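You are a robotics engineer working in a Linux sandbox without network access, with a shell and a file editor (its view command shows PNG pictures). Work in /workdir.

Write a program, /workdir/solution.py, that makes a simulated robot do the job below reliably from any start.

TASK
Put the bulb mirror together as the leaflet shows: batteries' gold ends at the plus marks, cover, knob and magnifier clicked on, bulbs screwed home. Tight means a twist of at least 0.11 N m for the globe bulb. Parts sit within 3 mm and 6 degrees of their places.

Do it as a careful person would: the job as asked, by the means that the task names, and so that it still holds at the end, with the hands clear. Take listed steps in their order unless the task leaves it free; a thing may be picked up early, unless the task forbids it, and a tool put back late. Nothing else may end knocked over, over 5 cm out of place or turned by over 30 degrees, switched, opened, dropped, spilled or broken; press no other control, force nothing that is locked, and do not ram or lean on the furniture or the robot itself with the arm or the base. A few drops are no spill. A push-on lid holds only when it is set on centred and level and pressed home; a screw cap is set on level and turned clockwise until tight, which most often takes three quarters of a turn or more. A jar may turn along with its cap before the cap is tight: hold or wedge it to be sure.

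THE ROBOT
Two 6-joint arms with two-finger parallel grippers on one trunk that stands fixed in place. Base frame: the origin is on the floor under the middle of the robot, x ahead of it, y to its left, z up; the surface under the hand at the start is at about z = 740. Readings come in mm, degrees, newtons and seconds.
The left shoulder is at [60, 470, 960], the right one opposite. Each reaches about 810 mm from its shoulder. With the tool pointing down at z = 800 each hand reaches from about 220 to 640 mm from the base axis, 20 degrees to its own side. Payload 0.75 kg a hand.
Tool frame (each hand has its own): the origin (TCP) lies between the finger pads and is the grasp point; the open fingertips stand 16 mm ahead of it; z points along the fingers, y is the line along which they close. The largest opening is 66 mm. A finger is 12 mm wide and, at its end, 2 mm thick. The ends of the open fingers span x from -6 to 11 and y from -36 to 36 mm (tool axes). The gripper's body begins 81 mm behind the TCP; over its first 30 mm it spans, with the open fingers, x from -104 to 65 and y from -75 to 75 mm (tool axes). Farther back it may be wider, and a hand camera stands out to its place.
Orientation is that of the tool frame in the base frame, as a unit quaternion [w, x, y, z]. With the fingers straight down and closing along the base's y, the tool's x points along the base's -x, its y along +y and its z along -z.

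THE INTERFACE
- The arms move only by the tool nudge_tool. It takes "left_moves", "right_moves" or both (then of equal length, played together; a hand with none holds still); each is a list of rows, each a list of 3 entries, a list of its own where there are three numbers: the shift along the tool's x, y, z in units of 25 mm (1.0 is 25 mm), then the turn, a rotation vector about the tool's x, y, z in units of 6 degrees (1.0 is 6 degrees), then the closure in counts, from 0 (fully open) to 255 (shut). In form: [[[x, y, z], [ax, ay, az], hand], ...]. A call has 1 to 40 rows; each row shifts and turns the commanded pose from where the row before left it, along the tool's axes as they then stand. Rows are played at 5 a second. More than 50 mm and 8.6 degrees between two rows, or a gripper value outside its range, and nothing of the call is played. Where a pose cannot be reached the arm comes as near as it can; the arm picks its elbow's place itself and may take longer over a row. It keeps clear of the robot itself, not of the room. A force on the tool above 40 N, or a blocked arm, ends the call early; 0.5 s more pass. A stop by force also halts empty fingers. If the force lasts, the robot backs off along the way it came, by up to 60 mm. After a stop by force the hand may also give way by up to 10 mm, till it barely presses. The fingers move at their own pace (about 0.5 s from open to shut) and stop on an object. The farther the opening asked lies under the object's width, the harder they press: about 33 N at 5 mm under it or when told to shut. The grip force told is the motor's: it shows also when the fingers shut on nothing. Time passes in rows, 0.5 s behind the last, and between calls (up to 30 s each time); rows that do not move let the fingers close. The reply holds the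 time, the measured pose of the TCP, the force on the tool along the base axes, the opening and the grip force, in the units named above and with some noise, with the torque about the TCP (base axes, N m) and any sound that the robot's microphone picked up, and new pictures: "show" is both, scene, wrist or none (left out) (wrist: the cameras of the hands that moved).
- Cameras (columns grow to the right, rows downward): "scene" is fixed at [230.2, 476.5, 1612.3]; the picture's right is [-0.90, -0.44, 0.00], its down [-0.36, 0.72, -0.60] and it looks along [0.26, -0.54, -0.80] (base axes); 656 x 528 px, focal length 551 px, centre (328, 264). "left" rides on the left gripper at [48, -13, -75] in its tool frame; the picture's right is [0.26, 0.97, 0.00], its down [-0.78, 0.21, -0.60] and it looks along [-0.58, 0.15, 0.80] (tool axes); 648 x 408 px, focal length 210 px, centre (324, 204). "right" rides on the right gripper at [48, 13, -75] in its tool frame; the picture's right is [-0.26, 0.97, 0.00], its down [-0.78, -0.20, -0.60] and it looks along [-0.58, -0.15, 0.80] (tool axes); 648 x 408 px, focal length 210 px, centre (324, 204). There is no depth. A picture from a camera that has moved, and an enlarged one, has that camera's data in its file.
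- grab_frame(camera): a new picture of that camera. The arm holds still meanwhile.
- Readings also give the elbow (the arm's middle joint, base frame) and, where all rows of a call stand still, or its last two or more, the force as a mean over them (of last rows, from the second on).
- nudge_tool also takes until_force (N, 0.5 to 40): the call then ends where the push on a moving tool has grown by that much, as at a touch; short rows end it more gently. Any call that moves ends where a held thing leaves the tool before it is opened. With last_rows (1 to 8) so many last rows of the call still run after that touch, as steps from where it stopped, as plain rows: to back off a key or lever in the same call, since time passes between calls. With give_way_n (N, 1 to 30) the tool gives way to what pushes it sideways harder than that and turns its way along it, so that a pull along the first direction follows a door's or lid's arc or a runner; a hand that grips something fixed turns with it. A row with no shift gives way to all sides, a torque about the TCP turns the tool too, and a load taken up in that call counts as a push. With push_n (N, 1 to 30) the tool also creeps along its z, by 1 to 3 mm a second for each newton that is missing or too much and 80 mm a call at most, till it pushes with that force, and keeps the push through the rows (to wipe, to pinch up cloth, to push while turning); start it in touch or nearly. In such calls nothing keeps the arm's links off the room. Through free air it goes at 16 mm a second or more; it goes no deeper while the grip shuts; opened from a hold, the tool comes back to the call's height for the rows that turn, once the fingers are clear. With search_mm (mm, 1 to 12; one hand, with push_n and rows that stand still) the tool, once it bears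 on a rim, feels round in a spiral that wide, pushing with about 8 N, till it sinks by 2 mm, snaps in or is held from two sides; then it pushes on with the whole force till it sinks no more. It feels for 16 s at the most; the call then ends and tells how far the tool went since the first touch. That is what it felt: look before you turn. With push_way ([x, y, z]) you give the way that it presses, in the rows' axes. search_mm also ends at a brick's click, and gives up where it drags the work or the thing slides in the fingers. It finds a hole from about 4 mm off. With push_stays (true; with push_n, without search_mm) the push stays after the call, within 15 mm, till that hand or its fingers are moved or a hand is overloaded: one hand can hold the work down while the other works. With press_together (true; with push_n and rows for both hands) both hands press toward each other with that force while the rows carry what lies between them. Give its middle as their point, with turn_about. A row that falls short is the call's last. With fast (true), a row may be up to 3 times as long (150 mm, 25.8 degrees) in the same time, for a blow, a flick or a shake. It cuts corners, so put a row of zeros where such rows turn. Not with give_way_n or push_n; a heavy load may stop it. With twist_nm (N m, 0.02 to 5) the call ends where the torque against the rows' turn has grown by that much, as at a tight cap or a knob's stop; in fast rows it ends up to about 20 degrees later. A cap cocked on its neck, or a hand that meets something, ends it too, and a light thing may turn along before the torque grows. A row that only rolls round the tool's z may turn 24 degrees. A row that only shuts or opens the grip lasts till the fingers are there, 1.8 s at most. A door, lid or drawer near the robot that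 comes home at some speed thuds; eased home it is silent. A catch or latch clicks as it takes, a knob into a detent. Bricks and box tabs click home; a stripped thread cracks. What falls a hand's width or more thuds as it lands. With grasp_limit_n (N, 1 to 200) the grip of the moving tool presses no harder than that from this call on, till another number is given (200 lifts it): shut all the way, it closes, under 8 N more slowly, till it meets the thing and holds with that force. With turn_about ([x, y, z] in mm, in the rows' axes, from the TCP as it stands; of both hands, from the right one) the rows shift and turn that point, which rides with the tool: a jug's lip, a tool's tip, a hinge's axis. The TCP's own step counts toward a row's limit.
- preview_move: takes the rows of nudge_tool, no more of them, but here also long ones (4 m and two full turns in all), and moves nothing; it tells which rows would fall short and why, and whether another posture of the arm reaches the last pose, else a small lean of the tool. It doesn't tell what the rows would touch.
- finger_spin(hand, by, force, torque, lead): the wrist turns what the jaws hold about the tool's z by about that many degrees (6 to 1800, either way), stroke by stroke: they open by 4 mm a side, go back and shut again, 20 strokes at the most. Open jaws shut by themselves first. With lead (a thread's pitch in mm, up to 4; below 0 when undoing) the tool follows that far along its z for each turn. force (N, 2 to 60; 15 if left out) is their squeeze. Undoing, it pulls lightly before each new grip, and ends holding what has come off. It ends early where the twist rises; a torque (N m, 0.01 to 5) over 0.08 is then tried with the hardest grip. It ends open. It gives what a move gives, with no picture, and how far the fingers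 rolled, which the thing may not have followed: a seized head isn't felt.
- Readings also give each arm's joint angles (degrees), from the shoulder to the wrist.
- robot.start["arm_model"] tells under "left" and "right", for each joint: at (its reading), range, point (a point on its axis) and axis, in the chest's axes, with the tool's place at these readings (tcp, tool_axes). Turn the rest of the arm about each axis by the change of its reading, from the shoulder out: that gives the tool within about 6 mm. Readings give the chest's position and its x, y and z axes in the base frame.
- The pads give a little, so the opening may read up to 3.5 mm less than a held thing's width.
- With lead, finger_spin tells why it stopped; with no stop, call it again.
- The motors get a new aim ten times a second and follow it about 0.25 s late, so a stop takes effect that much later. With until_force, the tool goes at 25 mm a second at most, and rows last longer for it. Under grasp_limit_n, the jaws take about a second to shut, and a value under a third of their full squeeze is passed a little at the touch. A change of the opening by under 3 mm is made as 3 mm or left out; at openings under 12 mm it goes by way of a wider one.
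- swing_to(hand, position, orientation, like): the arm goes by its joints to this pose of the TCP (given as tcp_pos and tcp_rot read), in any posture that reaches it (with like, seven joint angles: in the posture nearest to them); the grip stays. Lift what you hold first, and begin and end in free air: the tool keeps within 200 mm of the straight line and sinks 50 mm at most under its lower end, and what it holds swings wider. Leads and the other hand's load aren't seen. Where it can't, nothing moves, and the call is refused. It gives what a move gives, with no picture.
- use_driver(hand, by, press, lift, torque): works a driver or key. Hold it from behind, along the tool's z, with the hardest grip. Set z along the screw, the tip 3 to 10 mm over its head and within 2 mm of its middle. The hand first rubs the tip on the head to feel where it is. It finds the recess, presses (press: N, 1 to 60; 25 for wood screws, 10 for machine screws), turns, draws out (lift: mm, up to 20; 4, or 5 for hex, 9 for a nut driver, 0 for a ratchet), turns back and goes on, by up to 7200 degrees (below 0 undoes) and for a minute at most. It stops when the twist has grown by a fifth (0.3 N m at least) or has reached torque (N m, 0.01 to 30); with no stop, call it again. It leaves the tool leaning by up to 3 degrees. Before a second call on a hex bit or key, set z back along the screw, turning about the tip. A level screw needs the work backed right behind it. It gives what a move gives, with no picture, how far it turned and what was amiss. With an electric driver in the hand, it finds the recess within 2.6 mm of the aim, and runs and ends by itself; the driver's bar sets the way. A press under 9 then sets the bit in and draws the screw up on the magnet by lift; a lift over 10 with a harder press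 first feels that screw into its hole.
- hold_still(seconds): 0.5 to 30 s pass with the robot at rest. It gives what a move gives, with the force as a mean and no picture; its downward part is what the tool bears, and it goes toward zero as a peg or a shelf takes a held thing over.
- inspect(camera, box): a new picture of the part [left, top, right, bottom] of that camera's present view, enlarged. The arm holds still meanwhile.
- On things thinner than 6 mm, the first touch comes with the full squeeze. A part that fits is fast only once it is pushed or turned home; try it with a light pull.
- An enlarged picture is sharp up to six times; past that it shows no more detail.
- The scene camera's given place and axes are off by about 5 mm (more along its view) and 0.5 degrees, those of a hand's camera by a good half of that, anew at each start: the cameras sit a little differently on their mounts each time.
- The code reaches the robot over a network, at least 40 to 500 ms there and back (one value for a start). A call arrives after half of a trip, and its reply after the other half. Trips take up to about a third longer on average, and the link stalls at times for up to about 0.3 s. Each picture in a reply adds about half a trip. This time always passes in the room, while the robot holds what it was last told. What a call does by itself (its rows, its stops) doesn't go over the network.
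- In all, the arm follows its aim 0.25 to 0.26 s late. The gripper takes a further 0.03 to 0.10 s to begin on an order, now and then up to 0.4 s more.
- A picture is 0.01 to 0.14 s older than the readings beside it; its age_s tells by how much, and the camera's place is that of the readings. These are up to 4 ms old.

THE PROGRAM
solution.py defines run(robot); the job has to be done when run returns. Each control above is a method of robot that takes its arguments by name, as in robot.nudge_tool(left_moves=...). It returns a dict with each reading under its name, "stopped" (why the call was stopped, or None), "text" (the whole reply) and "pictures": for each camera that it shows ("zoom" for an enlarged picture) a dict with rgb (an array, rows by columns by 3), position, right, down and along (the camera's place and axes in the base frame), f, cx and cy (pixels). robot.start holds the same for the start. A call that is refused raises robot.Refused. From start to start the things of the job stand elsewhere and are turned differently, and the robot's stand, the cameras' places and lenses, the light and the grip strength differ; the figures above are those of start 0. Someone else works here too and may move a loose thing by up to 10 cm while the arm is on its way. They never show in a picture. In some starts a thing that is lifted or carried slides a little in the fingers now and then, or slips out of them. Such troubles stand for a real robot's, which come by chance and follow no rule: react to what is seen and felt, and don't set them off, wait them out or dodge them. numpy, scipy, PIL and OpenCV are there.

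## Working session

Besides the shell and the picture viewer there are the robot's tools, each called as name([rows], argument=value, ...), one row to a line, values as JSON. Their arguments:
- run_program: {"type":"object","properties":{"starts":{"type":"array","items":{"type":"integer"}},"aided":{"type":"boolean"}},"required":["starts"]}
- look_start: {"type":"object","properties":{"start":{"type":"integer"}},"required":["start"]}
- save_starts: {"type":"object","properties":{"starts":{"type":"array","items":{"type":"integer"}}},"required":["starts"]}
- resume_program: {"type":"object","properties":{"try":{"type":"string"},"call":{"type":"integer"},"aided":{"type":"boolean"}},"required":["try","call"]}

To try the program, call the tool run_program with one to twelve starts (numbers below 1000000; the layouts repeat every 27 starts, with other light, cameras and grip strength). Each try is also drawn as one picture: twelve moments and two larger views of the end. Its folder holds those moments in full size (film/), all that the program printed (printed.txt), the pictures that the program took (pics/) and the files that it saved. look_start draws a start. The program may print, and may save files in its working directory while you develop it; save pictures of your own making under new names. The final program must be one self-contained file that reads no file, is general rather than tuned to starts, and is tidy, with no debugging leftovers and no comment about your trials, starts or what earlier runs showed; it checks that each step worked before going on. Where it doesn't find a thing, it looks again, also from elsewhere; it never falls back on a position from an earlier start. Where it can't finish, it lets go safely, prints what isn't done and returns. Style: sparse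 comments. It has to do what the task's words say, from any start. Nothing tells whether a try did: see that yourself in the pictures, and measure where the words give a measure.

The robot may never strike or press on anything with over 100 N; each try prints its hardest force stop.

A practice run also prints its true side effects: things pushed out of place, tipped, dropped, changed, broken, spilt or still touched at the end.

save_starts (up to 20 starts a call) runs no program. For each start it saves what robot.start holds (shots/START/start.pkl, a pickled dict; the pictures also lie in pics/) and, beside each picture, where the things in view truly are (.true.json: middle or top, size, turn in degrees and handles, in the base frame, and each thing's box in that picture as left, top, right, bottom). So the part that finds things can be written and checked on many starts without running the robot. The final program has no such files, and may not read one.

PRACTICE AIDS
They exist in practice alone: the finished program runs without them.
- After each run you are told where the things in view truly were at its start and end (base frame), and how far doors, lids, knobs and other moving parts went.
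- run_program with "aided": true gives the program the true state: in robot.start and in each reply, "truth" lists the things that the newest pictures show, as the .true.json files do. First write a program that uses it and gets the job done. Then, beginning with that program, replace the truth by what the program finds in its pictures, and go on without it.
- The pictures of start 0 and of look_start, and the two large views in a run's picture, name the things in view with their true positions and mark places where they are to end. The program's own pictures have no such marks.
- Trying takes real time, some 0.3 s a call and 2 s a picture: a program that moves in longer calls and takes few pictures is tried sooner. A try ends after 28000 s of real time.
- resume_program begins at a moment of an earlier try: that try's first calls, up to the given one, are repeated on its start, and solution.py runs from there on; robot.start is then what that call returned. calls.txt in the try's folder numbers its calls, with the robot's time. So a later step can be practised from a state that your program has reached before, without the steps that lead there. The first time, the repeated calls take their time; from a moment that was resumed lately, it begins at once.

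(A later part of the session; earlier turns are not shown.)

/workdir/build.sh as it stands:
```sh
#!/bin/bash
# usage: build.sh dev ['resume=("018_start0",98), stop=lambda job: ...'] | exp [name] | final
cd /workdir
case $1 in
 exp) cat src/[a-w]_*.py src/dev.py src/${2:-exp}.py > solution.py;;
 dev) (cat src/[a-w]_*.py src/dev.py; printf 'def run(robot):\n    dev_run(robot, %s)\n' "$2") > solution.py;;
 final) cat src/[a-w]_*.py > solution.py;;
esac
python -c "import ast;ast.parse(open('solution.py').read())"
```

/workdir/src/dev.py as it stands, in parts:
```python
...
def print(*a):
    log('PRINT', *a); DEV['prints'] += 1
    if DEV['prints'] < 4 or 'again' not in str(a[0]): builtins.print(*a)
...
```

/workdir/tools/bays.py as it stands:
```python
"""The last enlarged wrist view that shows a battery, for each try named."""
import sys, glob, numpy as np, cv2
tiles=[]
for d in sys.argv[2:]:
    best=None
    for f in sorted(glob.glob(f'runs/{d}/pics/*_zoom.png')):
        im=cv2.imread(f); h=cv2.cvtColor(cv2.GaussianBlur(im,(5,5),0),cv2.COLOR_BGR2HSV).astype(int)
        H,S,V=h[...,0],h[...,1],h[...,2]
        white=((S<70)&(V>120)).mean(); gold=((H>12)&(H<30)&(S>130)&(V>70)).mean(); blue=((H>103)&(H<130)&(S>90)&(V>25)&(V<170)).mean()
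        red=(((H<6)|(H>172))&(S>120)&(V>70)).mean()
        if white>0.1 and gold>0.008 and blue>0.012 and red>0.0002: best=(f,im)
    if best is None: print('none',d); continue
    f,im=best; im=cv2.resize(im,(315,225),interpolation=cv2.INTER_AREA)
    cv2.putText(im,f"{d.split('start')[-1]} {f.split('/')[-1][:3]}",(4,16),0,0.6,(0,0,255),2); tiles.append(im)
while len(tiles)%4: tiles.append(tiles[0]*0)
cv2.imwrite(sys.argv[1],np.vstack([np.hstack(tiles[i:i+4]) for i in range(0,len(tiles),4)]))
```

resume_program(try="042_start1027", call=696, aided=true)

```text
start 1027: the program ran to its end; ended at 1360 s after 146 calls; force stops 0; side effects: none; picture: runs/048_start1027/film.png
truly, at the start (base frame, mm): bulb mirror middle [523.0, -117.0, 762.0], turned -88.0 degrees; battery middle [341.0, 103.0, 747.0], turned 105.0 degrees; battery middle [488.0, 329.0, 747.0], turned -24.0 degrees; battery cover middle [441.0, 201.0, 756.0], turned -88.0 degrees; dimmer knob middle [463.0, -359.0, 753.0], turned -36.0 degrees; round magnifier middle [436.0, -557.0, 750.0], turned -30.0 degrees; globe bulb middle [754.0, 319.0, 755.0], turned -142.0 degrees; globe bulb middle [608.0, 217.0, 765.0], turned 13.0 degrees; globe bulb middle [577.0, 60.0, 755.0], turned -92.0 degrees; globe bulb middle [508.0, -345.0, 760.0], turned -154.0 degrees; globe bulb middle [477.0, -421.0, 760.0], turned -144.0 degrees; globe bulb middle [647.0, -609.0, 755.0], turned 68.0 degrees; battery tray middle [536.0, 204.0, 749.0], turned -88.0 degrees; bulb tray middle [501.0, -413.0, 749.0], turned -90.0 degrees
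truly, at the end (base frame, mm): bulb mirror middle [393.0, -127.0, 762.0], turned -100.0 degrees; battery cover middle [308.0, -81.0, 777.0], turned -100.0 degrees; dimmer knob middle [287.0, -194.0, 774.0], turned -6.0 degrees; round magnifier middle [369.0, -167.0, 777.0], turned 90.0 degrees; globe bulb middle [332.0, -236.0, 797.0], turned 144.0 degrees; globe bulb middle [374.0, -3.0, 797.0], turned 163.0 degrees; globe bulb middle [396.0, -247.0, 797.0], turned -65.0 degrees; globe bulb middle [502.0, -27.0, 797.0], turned 164.0 degrees; globe bulb middle [438.0, -15.0, 797.0], turned -85.0 degrees; globe bulb middle [460.0, -259.0, 797.0], turned 105.0 degrees; bulb tray middle [501.0, -413.0, 749.0], turned -90.0 degrees; blue pyjama top middle [693.0, 534.0, 775.0], its own corners (two of the hem, then the upper outer ends) [[613.0, 530.0, 745.0], [686.0, 537.0, 745.0], [742.0, 436.0, 745.0], [637.0, 611.0, 745.0]], the middle of its top edge [777.0, 511.0, 749.0], 21% lying open; wash tub middle [690.0, 525.0, 785.0], turned -90.0 degrees; battery tray middle [537.0, 204.0, 749.0], turned -88.0 degrees
the bulb lies otherwise than it seemed; trying again
The bulb mirror is put together.
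```

```bash
cd /workdir && ./build.sh final && python3 tools/lint.py; md5sum solution.py; wc -l solution.py; head -14 solution.py; diff tools/final_040.py solution.py | grep -c '^[<>]'; awk 'length>120' solution.py | wc -l; mkdir -p tools/src_049 && cp src/[a-h]_*.py tools/src_049/ && cp solution.py tools/final_049.py
```

```text
unused ['run']
undefined {'namedtuple'}
69d259dbdebff85cda883fb823344bbc  solution.py
2175 solution.py
"""Assembles the bulb mirror: batteries, cover, knob, magnifier, then the six bulbs."""
import math
import re
from collections import namedtuple

import cv2
import numpy as np
from numpy.linalg import inv, norm
from scipy.spatial.transform import Rotation

EX, EY, EZ = np.eye(3)
TABLE = 740.0
CHANCE = np.random.default_rng(0)

33
0
```

run_program(starts=[2026,2041,2045,2043,2038,2029,2036,2053,2072,2068,2040,2050])

```text
start 2026: the program ran to its end; ended at 1610 s after 872 calls; force stops 0; side effects: none; picture: runs/049_start2026/film.png
truly, at the start (base frame, mm): bulb mirror middle [523.0, -117.0, 762.0], turned -88.0 degrees; battery middle [341.0, 103.0, 747.0], turned 105.0 degrees; battery middle [488.0, 329.0, 747.0], turned -24.0 degrees; battery cover middle [441.0, 201.0, 756.0], turned -88.0 degrees; dimmer knob middle [463.0, -359.0, 753.0], turned -36.0 degrees; round magnifier middle [436.0, -557.0, 750.0], turned -30.0 degrees; globe bulb middle [754.0, 319.0, 755.0], turned -142.0 degrees; globe bulb middle [608.0, 217.0, 765.0], turned 13.0 degrees; globe bulb middle [577.0, 60.0, 755.0], turned -92.0 degrees; globe bulb middle [508.0, -345.0, 760.0], turned -154.0 degrees; globe bulb middle [477.0, -421.0, 760.0], turned -144.0 degrees; globe bulb middle [647.0, -609.0, 755.0], turned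 68.0 degrees; battery tray middle [536.0, 204.0, 749.0], turned -88.0 degrees
truly, at the end (base frame, mm): bulb mirror middle [409.0, -106.0, 762.0], turned -120.0 degrees; battery cover middle [344.0, -35.0, 777.0], turned 61.0 degrees; dimmer knob middle [287.0, -135.0, 774.0], turned 4.0 degrees; round magnifier middle [374.0, -136.0, 777.0], turned 100.0 degrees; globe bulb middle [316.0, -189.0, 797.0], turned -33.0 degrees; globe bulb middle [373.0, -221.0, 797.0], turned 156.0 degrees; globe bulb middle [546.0, -48.0, 797.0], turned -14.0 degrees; globe bulb middle [489.0, -16.0, 797.0], turned 135.0 degrees; globe bulb middle [433.0, 16.0, 797.0], turned -133.0 degrees; globe bulb middle [429.0, -253.0, 797.0], turned -83.0 degrees; bulb tray middle [501.0, -413.0, 749.0], turned -90.0 degrees; battery tray middle [536.0, 204.0, 749.0], turned -88.0 degrees; blue pyjama top middle [693.0, 529.0, 776.0], its own corners (two of the hem, then the upper outer ends) [[614.0, 525.0, 745.0], [686.0, 533.0, 745.0], [742.0, 431.0, 745.0], [638.0, 606.0, 745.0]], the middle of its top edge [777.0, 506.0, 749.0], 20% lying open; wash tub middle [690.0, 520.0, 785.0], turned -90.0 degrees
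left bulb 1 did not enter; trying again
the right hand missed its grip; trying again
the bulb is not where it was; trying again
the bulb is not where it was; trying again
The bulb mirror is put together.

start 2041: the program ran to its end; ended at 1419 s after 831 calls; force stops 0; side effects: none; picture: runs/049_start2041/film.png
truly, at the start (base frame, mm): bulb mirror middle [501.0, -134.0, 762.0], turned 177.0 degrees; battery middle [407.0, 72.0, 747.0], turned 124.0 degrees; battery middle [498.0, 243.0, 752.0], turned 160.0 degrees; battery cover middle [430.0, 230.0, 756.0], turned -90.0 degrees; dimmer knob middle [433.0, -372.0, 753.0], turned 33.0 degrees; round magnifier middle [371.0, -542.0, 750.0], turned -80.0 degrees; globe bulb middle [719.0, 323.0, 755.0], turned -121.0 degrees; globe bulb middle [579.0, 207.0, 760.0], turned -2.0 degrees; globe bulb middle [554.0, 82.0, 755.0], turned 112.0 degrees; globe bulb middle [551.0, -330.0, 761.0], turned -51.0 degrees; globe bulb middle [569.0, -411.0, 775.0], turned -92.0 degrees; globe bulb middle [562.0, -563.0, 755.0], turned -60.0 degrees; battery tray middle [525.0, 230.0, 749.0], turned -90.0 degrees
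truly, at the end (base frame, mm): bulb mirror middle [416.0, -175.0, 762.0], turned -177.0 degrees; battery cover middle [441.0, -81.0, 777.0], turned -177.0 degrees; dimmer knob middle [327.0, -87.0, 774.0], turned 87.0 degrees; round magnifier middle [371.0, -161.0, 777.0], turned 1.0 degrees; globe bulb middle [303.0, -271.0, 797.0], turned 100.0 degrees; globe bulb middle [300.0, -206.0, 797.0], turned 77.0 degrees; globe bulb middle [296.0, -141.0, 797.0], turned 69.0 degrees; globe bulb middle [539.0, -259.0, 797.0], turned 169.0 degrees; globe bulb middle [532.0, -129.0, 797.0], turned -45.0 degrees; globe bulb middle [535.0, -194.0, 797.0], turned -151.0 degrees; bulb tray middle [522.0, -410.0, 749.0], turned -92.0 degrees; battery tray middle [525.0, 230.0, 749.0], turned -90.0 degrees
the magnifier has been moved; trying again
the bulb has been moved; trying again
The bulb mirror is put together.

start 2045: the program ran to its end; ended at 1533 s after 877 calls; force stops 0; side effects: none; picture: runs/049_start2045/film.png
truly, at the start (base frame, mm): bulb mirror middle [597.0, -102.0, 762.0], turned -90.0 degrees; battery middle [409.0, 190.0, 747.0], turned -162.0 degrees; battery middle [415.0, 82.0, 747.0], turned 13.0 degrees; battery cover middle [518.0, 233.0, 756.0], turned -91.0 degrees; dimmer knob middle [464.0, -349.0, 753.0], turned -123.0 degrees; round magnifier middle [523.0, -483.0, 755.0], turned 17.0 degrees; globe bulb middle [599.0, 372.0, 755.0], turned 128.0 degrees; globe bulb middle [583.0, 264.0, 760.0], turned -100.0 degrees; globe bulb middle [607.0, 173.0, 760.0], turned 154.0 degrees; globe bulb middle [583.0, -322.0, 761.0], turned -23.0 degrees; globe bulb middle [611.0, -404.0, 775.0], turned -90.0 degrees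; globe bulb middle [670.0, -556.0, 755.0], turned -44.0 degrees; battery tray middle [613.0, 230.0, 749.0], turned -91.0 degrees
truly, at the end (base frame, mm): bulb mirror middle [474.0, -104.0, 762.0], turned -76.0 degrees; battery cover middle [377.0, -97.0, 777.0], turned -76.0 degrees; dimmer knob middle [406.0, -209.0, 774.0], turned -68.0 degrees; round magnifier middle [469.0, -150.0, 777.0], turned 70.0 degrees; globe bulb middle [464.0, -228.0, 797.0], turned -39.0 degrees; globe bulb middle [532.0, 33.0, 797.0], turned 111.0 degrees; globe bulb middle [527.0, -212.0, 797.0], turned -114.0 degrees; globe bulb middle [590.0, -196.0, 797.0], turned -122.0 degrees; globe bulb middle [469.0, 17.0, 797.0], turned -31.0 degrees; globe bulb middle [406.0, 1.0, 797.0], turned -91.0 degrees; bulb tray middle [566.0, -405.0, 749.0], turned -90.0 degrees
left bulb 1 did not enter; trying again
the bulb lies otherwise than it seemed; trying again
The bulb mirror is put together.

start 2043: the program ran to its end; ended at 1310 s after 771 calls; force stops 0; side effects: none; picture: runs/049_start2043/film.png
truly, at the start (base frame, mm): bulb mirror middle [492.0, -129.0, 762.0], turned -96.0 degrees; battery middle [521.0, 343.0, 747.0], turned 38.0 degrees; battery middle [370.0, 72.0, 747.0], turned -24.0 degrees; battery cover middle [420.0, 215.0, 756.0], turned -90.0 degrees; dimmer knob middle [374.0, -380.0, 753.0], turned 14.0 degrees; round magnifier middle [356.0, -499.0, 755.0], turned 178.0 degrees; globe bulb middle [560.0, 280.0, 775.0], turned -90.0 degrees; globe bulb middle [522.0, 216.0, 760.0], turned 52.0 degrees; globe bulb middle [503.0, 72.0, 755.0], turned -37.0 degrees; globe bulb middle [498.0, -374.0, 775.0], turned -87.0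 degrees; globe bulb middle [470.0, -440.0, 760.0], turned -46.0 degrees; globe bulb middle [504.0, -563.0, 755.0], turned -144.0 degrees; battery tray middle [515.0, 215.0, 749.0], turned -90.0 degrees; bulb tray middle [457.0, -441.0, 749.0], turned -87.0 degrees
truly, at the end (base frame, mm): bulb mirror middle [378.0, -141.0, 762.0], turned -97.0 degrees; battery cover middle [290.0, -100.0, 777.0], turned -97.0 degrees; dimmer knob middle [276.0, -214.0, 774.0], turned 52.0 degrees; round magnifier middle [356.0, -183.0, 777.0], turned -130.0 degrees; globe bulb middle [481.0, -34.0, 797.0], turned -150.0 degrees; globe bulb middle [352.0, -19.0, 797.0], turned 32.0 degrees; globe bulb middle [417.0, -27.0, 797.0], turned 92.0 degrees; globe bulb middle [453.0, -269.0, 797.0], turned -144.0 degrees; globe bulb middle [388.0, -261.0, 797.0], turned -138.0 degrees; globe bulb middle [324.0, -253.0, 797.0], turned 149.0 degrees; bulb tray middle [456.0, -441.0, 749.0], turned -87.0 degrees; battery tray middle [515.0, 215.0, 749.0], turned -90.0 degrees; blue pyjama top middle [693.0, 529.0, 776.0], its own corners (two of the hem, then the upper outer ends) [[614.0, 525.0, 745.0], [686.0, 533.0, 745.0], [742.0, 431.0, 745.0], [638.0, 606.0, 745.0]], the middle of its top edge [777.0, 506.0, 749.0], 20% lying open; wash tub middle [690.0, 520.0, 785.0], turned -90.0 degrees
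the knob has been moved; trying again
The bulb mirror is put together.

start 2038: the program ran to its end; ended at 1410 s after 824 calls; force stops 0; side effects: none; picture: runs/049_start2038/film.png
truly, at the start (base frame, mm): bulb mirror middle [618.0, -102.0, 762.0], turned -80.0 degrees; battery middle [555.0, 90.0, 747.0], turned 2.0 degrees; battery middle [531.0, 173.0, 752.0], turned -91.0 degrees; battery cover middle [482.0, 218.0, 756.0], turned -91.0 degrees; dimmer knob middle [506.0, -360.0, 753.0], turned -86.0 degrees; round magnifier middle [478.0, -456.0, 755.0], turned 177.0 degrees; globe bulb middle [540.0, 226.0, 760.0], turned -113.0 degrees; globe bulb middle [622.0, 217.0, 775.0], turned -91.0 degrees; globe bulb middle [621.0, 152.0, 775.0], turned -91.0 degrees; globe bulb middle [575.0, -333.0, 760.0], turned -82.0 degrees; globe bulb middle [614.0, -403.0, 775.0], turned -86.0 degrees; globe bulb middle [558.0, -568.0, 755.0], turned -82.0 degrees; battery tray middle [577.0, 217.0, 749.0], turned -91.0 degrees
truly, at the end (base frame, mm): bulb mirror middle [434.0, -51.0, 762.0], turned -88.0 degrees; battery cover middle [341.0, -25.0, 777.0], turned -88.0 degrees; dimmer knob middle [346.0, -140.0, 774.0], turned -48.0 degrees; round magnifier middle [420.0, -96.0, 777.0], turned -171.0 degrees; globe bulb middle [399.0, -171.0, 797.0], turned 152.0 degrees; globe bulb middle [519.0, 71.0, 797.0], turned -87.0 degrees; globe bulb middle [454.0, 68.0, 797.0], turned -124.0 degrees; globe bulb middle [529.0, -165.0, 797.0], turned 168.0 degrees; globe bulb middle [389.0, 65.0, 797.0], turned -14.0 degrees; globe bulb middle [464.0, -168.0, 797.0], turned -132.0 degrees; bulb tray middle [568.0, -406.0, 749.0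], turned -86.0 degrees
the battery lies otherwise than it seemed; trying again
The bulb mirror is put together.

start 2029: the program ran to its end; ended at 1321 s after 793 calls; force stops 0; side effects: none; picture: runs/049_start2029/film.png
truly, at the start (base frame, mm): bulb mirror middle [538.0, -70.0, 762.0], turned 87.0 degrees; battery middle [342.0, 87.0, 747.0], turned -156.0 degrees; battery middle [493.0, 233.0, 752.0], turned 151.0 degrees; battery cover middle [427.0, 230.0, 756.0], turned -90.0 degrees; dimmer knob middle [486.0, -352.0, 753.0], turned -78.0 degrees; round magnifier middle [373.0, -529.0, 750.0], turned 53.0 degrees; globe bulb middle [547.0, 314.0, 760.0], turned -35.0 degrees; globe bulb middle [660.0, 292.0, 759.0], turned 37.0 degrees; globe bulb middle [539.0, 158.0, 760.0], turned 112.0 degrees; globe bulb middle [541.0, -350.0, 775.0], turned -78.0 degrees; globe bulb middle [529.0, -427.0, 760.0], turned -12.0 degrees; globe bulb middle [587.0, -550.0, 755.0], turned -119.0 degrees; battery tray middle [522.0, 230.0, 749.0], turned -90.0 degrees
truly, at the end (base frame, mm): bulb mirror middle [401.0, -143.0, 762.0], turned 82.0 degrees; battery cover middle [488.0, -185.0, 777.0], turned -98.0 degrees; dimmer knob middle [504.0, -71.0, 774.0], turned 14.0 degrees; round magnifier middle [423.0, -101.0, 777.0], turned 95.0 degrees; globe bulb middle [457.0, -31.0, 797.0], turned 72.0 degrees; globe bulb middle [328.0, -14.0, 797.0], turned 76.0 degrees; globe bulb middle [392.0, -22.0, 797.0], turned 156.0 degrees; globe bulb middle [425.0, -265.0, 797.0], turned -125.0 degrees; globe bulb middle [361.0, -256.0, 797.0], turned 167.0 degrees; globe bulb middle [296.0, -248.0, 797.0], turned -132.0 degrees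; bulb tray middle [510.0, -423.0, 749.0], turned -77.0 degrees; battery tray middle [521.0, 230.0, 749.0], turned -90.0 degrees; blue pyjama top middle [693.0, 529.0, 776.0], its own corners (two of the hem, then the upper outer ends) [[614.0, 525.0, 745.0], [686.0, 533.0, 745.0], [742.0, 431.0, 745.0], [638.0, 606.0, 745.0]], the middle of its top edge [777.0, 506.0, 749.0], 20% lying open; wash tub middle [690.0, 520.0, 785.0], turned -90.0 degrees
the bulb lies otherwise than it seemed; trying again
the bulb lies otherwise than it seemed; trying again
The bulb mirror is put together.

start 2036: the program ran to its end; ended at 1357 s after 803 calls; force stops 0; side effects: none; picture: runs/049_start2036/film.png
truly, at the start (base frame, mm): bulb mirror middle [552.0, -123.0, 762.0], turned 8.0 degrees; battery middle [405.0, 143.0, 747.0], turned 31.0 degrees; battery middle [446.0, 70.0, 747.0], turned -152.0 degrees; battery cover middle [470.0, 215.0, 756.0], turned -90.0 degrees; dimmer knob middle [459.0, -356.0, 753.0], turned -15.0 degrees; round magnifier middle [508.0, -547.0, 750.0], turned -173.0 degrees; globe bulb middle [645.0, 287.0, 760.0], turned 161.0 degrees; globe bulb middle [553.0, 237.0, 760.0], turned 105.0 degrees; globe bulb middle [582.0, 118.0, 762.0], turned -167.0 degrees; globe bulb middle [559.0, -345.0, 775.0], turned -80.0 degrees; globe bulb middle [606.0, -411.0, 760.0], turned 54.0 degrees; globe bulb middle [543.0, -476.0, 760.0], turned -62.0 degrees; battery tray middle [565.0, 215.0, 749.0], turned -90.0 degrees
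truly, at the end (base frame, mm): bulb mirror middle [440.0, -161.0, 761.0], turned -4.0 degrees; battery cover middle [403.0, -251.0, 775.0], turned 175.0 degrees; dimmer knob middle [518.0, -260.0, 774.0], turned -78.0 degrees; round magnifier middle [483.0, -181.0, 776.0], turned -68.0 degrees; globe bulb middle [555.0, -210.0, 797.0], turned -170.0 degrees; globe bulb middle [560.0, -146.0, 797.0], turned -138.0 degrees; globe bulb middle [565.0, -81.0, 797.0], turned -144.0 degrees; globe bulb middle [329.0, -63.0, 795.0], turned -54.0 degrees; globe bulb middle [319.0, -192.0, 794.0], turned -74.0 degrees; globe bulb middle [324.0, -127.0, 795.0], turned -128.0 degrees; bulb tray middle [525.0, -417.0, 749.0], turned -80.0 degrees
the battery has been moved; trying again
The bulb mirror is put together.

start 2053: the program ran to its end; ended at 1572 s after 934 calls; force stops 0; side effects: none; picture: runs/049_start2053/film.png
truly, at the start (base frame, mm): bulb mirror middle [523.0, -117.0, 762.0], turned -88.0 degrees; battery middle [341.0, 103.0, 747.0], turned 105.0 degrees; battery middle [488.0, 329.0, 747.0], turned -24.0 degrees; battery cover middle [441.0, 201.0, 756.0], turned -88.0 degrees; dimmer knob middle [463.0, -359.0, 753.0], turned -36.0 degrees; round magnifier middle [436.0, -557.0, 750.0], turned -30.0 degrees; globe bulb middle [754.0, 319.0, 755.0], turned -142.0 degrees; globe bulb middle [608.0, 217.0, 765.0], turned 13.0 degrees; globe bulb middle [577.0, 60.0, 755.0], turned -92.0 degrees; globe bulb middle [508.0, -345.0, 760.0], turned -154.0 degrees; globe bulb middle [477.0, -421.0, 760.0], turned -144.0 degrees; globe bulb middle [647.0, -609.0, 755.0], turned 68.0 degrees; battery tray middle [536.0,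 204.0, 749.0], turned -88.0 degrees; bulb tray middle [501.0, -413.0, 749.0], turned -90.0 degrees
truly, at the end (base frame, mm): bulb mirror middle [392.0, -102.0, 762.0], turned -88.0 degrees; battery cover middle [299.0, -76.0, 777.0], turned -88.0 degrees; dimmer knob middle [304.0, -191.0, 774.0], turned -20.0 degrees; round magnifier middle [378.0, -147.0, 777.0], turned 82.0 degrees; globe bulb middle [357.0, -222.0, 797.0], turned -94.0 degrees; globe bulb middle [422.0, -219.0, 797.0], turned 144.0 degrees; globe bulb middle [478.0, 19.0, 797.0], turned -19.0 degrees; globe bulb middle [348.0, 14.0, 797.0], turned -163.0 degrees; globe bulb middle [413.0, 17.0, 797.0], turned -81.0 degrees; globe bulb middle [487.0, -217.0, 797.0], turned 160.0 degrees; bulb tray middle [501.0, -413.0, 749.0], turned -90.0 degrees; blue pyjama top middle [693.0, 532.0, 776.0], its own corners (two of the hem, then the upper outer ends) [[614.0, 527.0, 745.0], [686.0, 535.0, 745.0], [743.0, 433.0, 745.0], [638.0, 609.0, 745.0]], the middle of its top edge [777.0, 508.0, 749.0], 21% lying open; wash tub middle [690.0, 523.0, 785.0], turned -90.0 degrees; battery tray middle [536.0, 204.0, 749.0], turned -88.0 degrees
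right bulb 1 did not enter; trying again
the bulb lies otherwise than it seemed; trying again
the bulb has been moved; trying again
the bulb lies otherwise than it seemed; trying again
The bulb mirror is put together.

start 2072: the program ran to its end; ended at 1446 s after 800 calls; force stops 0; side effects: none; picture: runs/049_start2072/film.png
truly, at the start (base frame, mm): bulb mirror middle [597.0, -102.0, 762.0], turned -90.0 degrees; battery middle [409.0, 190.0, 747.0], turned -162.0 degrees; battery middle [415.0, 82.0, 747.0], turned 13.0 degrees; battery cover middle [518.0, 233.0, 756.0], turned -91.0 degrees; dimmer knob middle [464.0, -349.0, 753.0], turned -123.0 degrees; round magnifier middle [523.0, -483.0, 755.0], turned 17.0 degrees; globe bulb middle [599.0, 372.0, 755.0], turned 128.0 degrees; globe bulb middle [583.0, 264.0, 760.0], turned -100.0 degrees; globe bulb middle [607.0, 173.0, 760.0], turned 154.0 degrees; globe bulb middle [583.0, -322.0, 761.0], turned -23.0 degrees; globe bulb middle [611.0, -404.0, 775.0], turned -90.0 degrees; globe bulb middle [670.0, -556.0, 755.0], turned -44.0 degrees; battery tray middle [613.0, 230.0, 749.0], turned -91.0 degrees; bulb tray middle [566.0, -405.0, 749.0], turned -90.0 degrees
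truly, at the end (base frame, mm): bulb mirror middle [462.0, -106.0, 762.0], turned -80.0 degrees; battery cover middle [366.0, -92.0, 777.0], turned -81.0 degrees; dimmer knob middle [385.0, -206.0, 774.0], turned -72.0 degrees; round magnifier middle [453.0, -152.0, 777.0], turned -14.0 degrees; globe bulb middle [442.0, -229.0, 797.0], turned 126.0 degrees; globe bulb middle [531.0, 25.0, 797.0], turned 107.0 degrees; globe bulb middle [506.0, -219.0, 797.0], turned -160.0 degrees; globe bulb middle [570.0, -208.0, 797.0], turned -135.0 degrees; globe bulb middle [467.0, 14.0, 797.0], turned -71.0 degrees; globe bulb middle [403.0, 3.0, 797.0], turned -95.0 degrees; bulb tray middle [566.0, -405.0, 749.0], turned -90.0 degrees
right bulb 2 did not enter; trying again
The bulb mirror is put together.

start 2068: the program ran to its end; ended at 1193 s after 750 calls; force stops 0; side effects: none; picture: runs/049_start2068/film.png
truly, at the start (base frame, mm): bulb mirror middle [501.0, -134.0, 762.0], turned 177.0 degrees; battery middle [407.0, 72.0, 747.0], turned 124.0 degrees; battery middle [498.0, 243.0, 752.0], turned 160.0 degrees; battery cover middle [430.0, 230.0, 756.0], turned -90.0 degrees; dimmer knob middle [433.0, -372.0, 753.0], turned 33.0 degrees; round magnifier middle [372.0, -542.0, 750.0], turned -80.0 degrees; globe bulb middle [719.0, 323.0, 755.0], turned -121.0 degrees; globe bulb middle [579.0, 207.0, 760.0], turned -2.0 degrees; globe bulb middle [554.0, 82.0, 755.0], turned 112.0 degrees; globe bulb middle [551.0, -330.0, 761.0], turned -51.0 degrees; globe bulb middle [569.0, -411.0, 775.0], turned -92.0 degrees; globe bulb middle [563.0, -563.0, 755.0], turned -60.0 degrees; battery tray middle [525.0, 230.0, 749.0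], turned -90.0 degrees
truly, at the end (base frame, mm): bulb mirror middle [420.0, -177.0, 762.0], turned -176.0 degrees; battery cover middle [444.0, -84.0, 777.0], turned -176.0 degrees; dimmer knob middle [329.0, -91.0, 774.0], turned 46.0 degrees; round magnifier middle [375.0, -164.0, 777.0], turned -47.0 degrees; globe bulb middle [309.0, -275.0, 797.0], turned 89.0 degrees; globe bulb middle [304.0, -210.0, 797.0], turned 54.0 degrees; globe bulb middle [300.0, -145.0, 797.0], turned 134.0 degrees; globe bulb middle [544.0, -259.0, 797.0], turned 144.0 degrees; globe bulb middle [535.0, -130.0, 797.0], turned -88.0 degrees; globe bulb middle [540.0, -194.0, 797.0], turned -151.0 degrees; bulb tray middle [524.0, -409.0, 749.0], turned -92.0 degrees; battery tray middle [525.0, 230.0, 749.0], turned -90.0 degrees; blue pyjama top middle [693.0, 529.0, 776.0], its own corners (two of the hem, then the upper outer ends) [[614.0, 525.0, 745.0], [686.0, 533.0, 745.0], [742.0, 431.0, 745.0], [638.0, 606.0, 745.0]], the middle of its top edge [777.0, 506.0, 749.0], 20% lying open; wash tub middle [690.0, 520.0, 785.0], turned -90.0 degrees
The bulb mirror is put together.

start 2040: the program ran to its end; ended at 1274 s after 761 calls; force stops 0; side effects: none; picture: runs/049_start2040/film.png
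truly, at the start (base frame, mm): bulb mirror middle [525.0, -50.0, 762.0], turned -90.0 degrees; battery middle [508.0, 380.0, 747.0], turned 58.0 degrees; battery middle [529.0, 145.0, 752.0], turned 1.0 degrees; battery cover middle [475.0, 235.0, 756.0], turned -90.0 degrees; dimmer knob middle [432.0, -234.0, 748.0], turned -157.0 degrees; round magnifier middle [408.0, -426.0, 755.0], turned -105.0 degrees; globe bulb middle [659.0, 322.0, 761.0], turned -140.0 degrees; globe bulb middle [587.0, 250.0, 760.0], turned -118.0 degrees; globe bulb middle [568.0, 186.0, 760.0], turned -63.0 degrees; globe bulb middle [525.0, -296.0, 758.0], turned 132.0 degrees; globe bulb middle [560.0, -428.0, 760.0], turned 0.0 degrees; globe bulb middle [503.0, -477.0, 775.0], turned -105.0 degrees; battery tray middle [570.0, 234.0, 749.0], turned -90.0 degrees; bulb tray middle [476.0, -402.0, 749.0], turned -105.0 degrees
truly, at the end (base frame, mm): bulb mirror middle [436.0, -48.0, 762.0], turned -94.0 degrees; battery cover middle [347.0, -11.0, 777.0], turned -94.0 degrees; dimmer knob middle [338.0, -126.0, 774.0], turned 167.0 degrees; round magnifier middle [417.0, -91.0, 777.0], turned -69.0 degrees; globe bulb middle [405.0, 73.0, 797.0], turned -161.0 degrees; globe bulb middle [470.0, 68.0, 797.0], turned 131.0 degrees; globe bulb middle [535.0, 63.0, 797.0], turned 101.0 degrees; globe bulb middle [388.0, -163.0, 797.0], turned 149.0 degrees; globe bulb middle [453.0, -168.0, 797.0], turned 105.0 degrees; globe bulb middle [518.0, -172.0, 797.0], turned -119.0 degrees; bulb tray middle [476.0, -402.0, 749.0], turned -105.0 degrees; battery tray middle [570.0, 234.0, 749.0], turned -90.0 degrees; wash tub middle [690.0, 570.0, 785.0], turned -90.0 degrees
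left bulb 3 did not enter; trying again
The bulb mirror is put together.

start 2050: the program ran to its end; ended at 1204 s after 707 calls; force stops 0; side effects: none; picture: runs/049_start2050/film.png
truly, at the start (base frame, mm): bulb mirror middle [525.0, -50.0, 762.0], turned -90.0 degrees; battery middle [496.0, 406.0, 747.0], turned -51.0 degrees; battery middle [360.0, 122.0, 747.0], turned 159.0 degrees; battery cover middle [432.0, 281.0, 756.0], turned -94.0 degrees; dimmer knob middle [481.0, -325.0, 753.0], turned 110.0 degrees; round magnifier middle [414.0, -402.0, 755.0], turned -155.0 degrees; globe bulb middle [654.0, 348.0, 762.0], turned -47.0 degrees; globe bulb middle [571.0, 270.0, 775.0], turned -94.0 degrees; globe bulb middle [566.0, 205.0, 775.0], turned -94.0 degrees; globe bulb middle [513.0, -222.0, 755.0], turned 95.0 degrees; globe bulb middle [560.0, -365.0, 775.0], turned -90.0 degrees; globe bulb middle [637.0, -447.0, 762.0], turned -37.0 degrees; bulb tray middle [515.0, -365.0, 749.0], turned -90.0 degrees
truly, at the end (base frame, mm): bulb mirror middle [460.0, -13.0, 762.0], turned -91.0 degrees; battery cover middle [368.0, 18.0, 777.0], turned -91.0 degrees; dimmer knob middle [367.0, -97.0, 774.0], turned 150.0 degrees; round magnifier middle [443.0, -57.0, 777.0], turned -107.0 degrees; globe bulb middle [422.0, 106.0, 797.0], turned 69.0 degrees; globe bulb middle [487.0, 105.0, 797.0], turned -95.0 degrees; globe bulb middle [552.0, 104.0, 797.0], turned -65.0 degrees; globe bulb middle [419.0, -130.0, 797.0], turned -70.0 degrees; globe bulb middle [549.0, -132.0, 797.0], turned -41.0 degrees; globe bulb middle [484.0, -131.0, 797.0], turned -145.0 degrees; battery tray middle [524.0, 275.0, 749.0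], turned -95.0 degrees; bulb tray middle [515.0, -365.0, 749.0], turned -90.0 degrees
The bulb mirror is put together.
```

```bash
cd /workdir && md5sum solution.py tools/final_049.py && wc -l solution.py && python3 tools/bays.py bays.png 049_start{2026,2041,2045,2043,2038,2029,2036,2053,2072,2068,2040,2050} && ls -la bays.png
```

```text
69d259dbdebff85cda883fb823344bbc  solution.py
69d259dbdebff85cda883fb823344bbc  tools/final_049.py
2175 solution.py
-rw-r--r-- 1 agent agent 1245579 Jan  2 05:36 bays.png
```

View /workdir/bays.png

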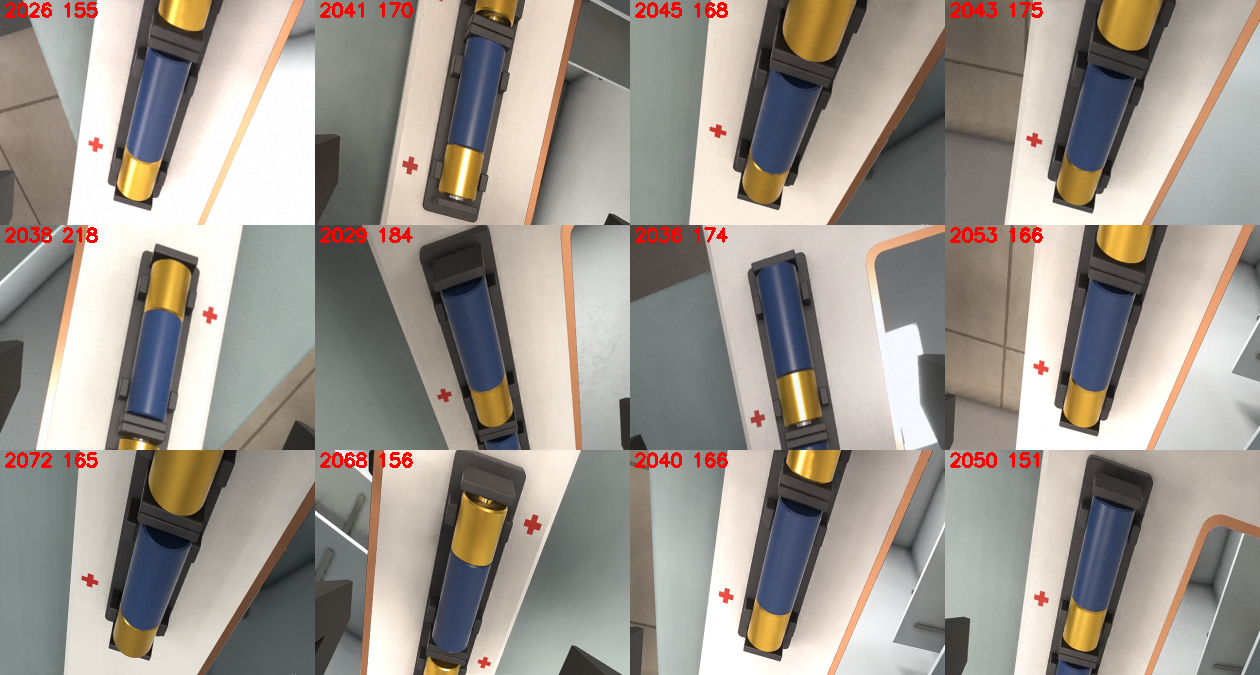

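```bash
cd /workdir && cat tools/bays.py && cat tools/ends.py | head -60 && ls -d */ | head -30
```

```text
"""The last enlarged wrist view that shows a battery, for each try named."""
import sys, glob, numpy as np, cv2
tiles=[]
for d in sys.argv[2:]:
    best=None
    for f in sorted(glob.glob(f'runs/{d}/pics/*_zoom.png')):
        im=cv2.imread(f); h=cv2.cvtColor(cv2.GaussianBlur(im,(5,5),0),cv2.COLOR_BGR2HSV).astype(int)
        H,S,V=h[...,0],h[...,1],h[...,2]
        white=((S<70)&(V>120)).mean(); gold=((H>12)&(H<30)&(S>130)&(V>70)).mean(); blue=((H>103)&(H<130)&(S>90)&(V>25)&(V<170)).mean()
        red=(((H<6)|(H>172))&(S>120)&(V>70)).mean()
        if white>0.1 and gold>0.008 and blue>0.012 and red>0.0002: best=(f,im)
    if best is None: print('none',d); continue
    f,im=best; im=cv2.resize(im,(315,225),interpolation=cv2.INTER_AREA)
    cv2.putText(im,f"{d.split('start')[-1]} {f.split('/')[-1][:3]}",(4,16),0,0.6,(0,0,255),2); tiles.append(im)
while len(tiles)%4: tiles.append(tiles[0]*0)
cv2.imwrite(sys.argv[1],np.vstack([np.hstack(tiles[i:i+4]) for i in range(0,len(tiles),4)]))
import numpy as np
E={1013:((405,-63,-97),(318,-22,83),(303,-136),(384,-105),[(415,-183),(509,43),(351,-175),(380,59),(445,51),(480,-191)]),
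1014:((418,-94,-85),(324,-72,-85),(334,-187),(406,-139),[(368,20),(433,25),(498,31),(388,-215),(453,-210),(518,-204)]),
1015:((390,-174,-178),(417,-81,-178),(303,-84),(346,-159),[(275,-267),(271,-137),(273,-202),(511,-260),(507,-130),(509,-195)]),
1016:((451,-54,-95),(362,-16,-96),(352,-131),(431,-97),[(552,55),(465,-174),(401,-168),(422,67),(487,61),(530,-180)]),
1017:((391,-136,-101),(306,-89,79),(284,-202),(366,-176),[(438,-25),(502,-38),(374,-13),(456,-269),(392,-257),(328,-244)]),
1018:((401,-55,-96),(313,-15,-96),(301,-129),(381,-97),[(349,-168),(504,53),(439,60),(375,67),(478,-182),(413,-175)]),
1019:((462,-116,-80),(367,-102,-81),(386,-216),(454,-162),[(442,-239),(531,15),(507,-229),(571,-218),(467,4),(403,-7)]),
1020:((393,-173,-6),(354,-262,-6),(468,-273),(435,-193),[(284,-72),(512,-160),(506,-225),(519,-95),(271,-201),(277,-137)]),
1021:((411,-45,-92),(320,-11,88),(315,-126),(393,-88),[(375,75),(505,70),(366,-161),(496,-166),(440,72),(431,-163)]),
1022:((393,-62,-92),(302,-29,88),(299,-144),(376,-106),[(422,55),(357,57),(487,53),(479,-183),(414,-181),(349,-179)]),
1023:((399,-76,-101),(315,-28,79),(292,-141),(375,-116),[(446,35),(510,22),(337,-184),(400,-196),(464,-209),(383,48)]),
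1024:((412,-33,-70),(315,-37,-70),(355,-145),(412,-80),[(415,-158),(395,86),(456,108),(476,-136),(334,64),(537,-113)])}
S=np.array([(x,y) for x in(-118,118) for y in(-40,25,90)])
for s,(m,c,k,g,b) in E.items():
    a=np.radians(m[2]); R=np.array([[np.cos(a),np.sin(a)],[-np.sin(a),np.cos(a)]]); L=lambda p:R@(np.array(p[:2])-m[:2])
    n=np.linalg.norm
    print(s,'cover %.1f mm %d deg'%(n(L(c)-(-30,-92)),(c[2]-m[2]+90)%180-90),'knob %.1f'%n(L(k)-(85,-92)),'magn %.1f'%n(L(g)-(44,-16)),'bulbs max %.1f'%max(n(S-L(p),axis=1).min() for p in b), 'sockets used',len({n(S-L(p),axis=1).argmin() for p in b}))
pics/
runs/
shots/
src/
start0/
tools/
```

```bash
cd /workdir && ls runs/049_start2072 && cat runs/049_start2072/printed.txt | head -60 && sed -n 150,190p runs/049_start2072/calls.txt | cut -c1-200 && ls runs/049_start2072/pics | awk -F_ '$1>=150 && $1<=215' | grep png
```

```text
calls.txt
film
film.png
pics
printed.txt
solution.py
right bulb 2 did not enter; trying again
The bulb mirror is put together.
150 316.3 s nudge_tool
151 323.0 s nudge_tool
152 323.5 s inspect
153 324.7 s nudge_tool
154 327.0 s nudge_tool
155 328.4 s nudge_tool
156 329.3 s nudge_tool
157 330.2 s nudge_tool
158 331.1 s nudge_tool
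159 332.0 s nudge_tool
160 333.1 s nudge_tool
161 335.0 s nudge_tool
162 335.2 s inspect
163 339.2 s nudge_tool
164 339.9 s inspect
165 341.8 s nudge_tool
166 342.6 s nudge_tool
167 343.6 s nudge_tool
168 344.5 s nudge_tool
169 345.5 s nudge_tool
170 346.4 s nudge_tool
171 347.3 s nudge_tool
172 348.2 s nudge_tool
173 349.1 s nudge_tool
174 350.0 s nudge_tool
175 350.9 s nudge_tool
176 351.8 s nudge_tool
177 352.7 s nudge_tool
178 353.6 s nudge_tool
179 354.5 s nudge_tool
180 355.4 s nudge_tool
181 356.5 s nudge_tool
182 358.0 s nudge_tool
183 359.1 s nudge_tool
184 361.2 s nudge_tool
185 361.7 s inspect
186 362.9 s nudge_tool
187 368.1 s nudge_tool
188 372.0 s nudge_tool
189 372.4 s inspect
190 373.7 s nudge_tool
163_left.png
165_zoom.png
168_right.png
180_right.png
184_left.png
185_zoom.png
187_left.png
196_zoom.png
197_left.png
198_zoom.png
```

```bash
cd /workdir && for s in 2026 2041 2045 2043 2038 2029 2036 2053 2072 2068 2040 2050; do echo "== $s"; cat runs/049_start$s/printed.txt | cut -c1-160; done
```

```text
== 2026
left bulb 1 did not enter; trying again
the right hand missed its grip; trying again
the bulb is not where it was; trying again
the bulb is not where it was; trying again
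The bulb mirror is put together.
== 2041
the magnifier has been moved; trying again
the bulb has been moved; trying again
The bulb mirror is put together.
== 2045
left bulb 1 did not enter; trying again
the bulb lies otherwise than it seemed; trying again
The bulb mirror is put together.
== 2043
the knob has been moved; trying again
The bulb mirror is put together.
== 2038
the battery lies otherwise than it seemed; trying again
The bulb mirror is put together.
== 2029
the bulb lies otherwise than it seemed; trying again
the bulb lies otherwise than it seemed; trying again
The bulb mirror is put together.
== 2036
the battery has been moved; trying again
The bulb mirror is put together.
== 2053
right bulb 1 did not enter; trying again
the bulb lies otherwise than it seemed; trying again
the bulb has been moved; trying again
the bulb lies otherwise than it seemed; trying again
The bulb mirror is put together.
== 2072
right bulb 2 did not enter; trying again
The bulb mirror is put together.
== 2068
The bulb mirror is put together.
== 2040
left bulb 3 did not enter; trying again
The bulb mirror is put together.
== 2050
The bulb mirror is put together.
```

```bash
cd /workdir && python3 - <<'E'
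import cv2, numpy as np, glob, os
d='runs/049_start2072/pics/'
fs=[f for f in sorted(glob.glob(d+'*.png')) if 130<=int(os.path.basename(f).split('_')[0])<=215]
print([os.path.basename(f) for f in fs])
t=[]
for f in fs[:16]:
    im=cv2.resize(cv2.imread(f),(400,270),interpolation=cv2.INTER_AREA)
    cv2.putText(im,os.path.basename(f),(4,18),0,0.6,(0,0,255),2); t.append(im)
while len(t)%4: t.append(t[0]*0)
cv2.imwrite('chk2072.png',np.vstack([np.hstack(t[i:i+4]) for i in range(0,len(t),4)]))
E
```

```text
['131_zoom.png', '133_left.png', '134_zoom.png', '136_left.png', '145_zoom.png', '146_left.png', '147_zoom.png', '163_left.png', '165_zoom.png', '168_right.png', '180_right.png', '184_left.png', '185_zoom.png', '187_left.png', '196_zoom.png', '197_left.png', '198_zoom.png']
```

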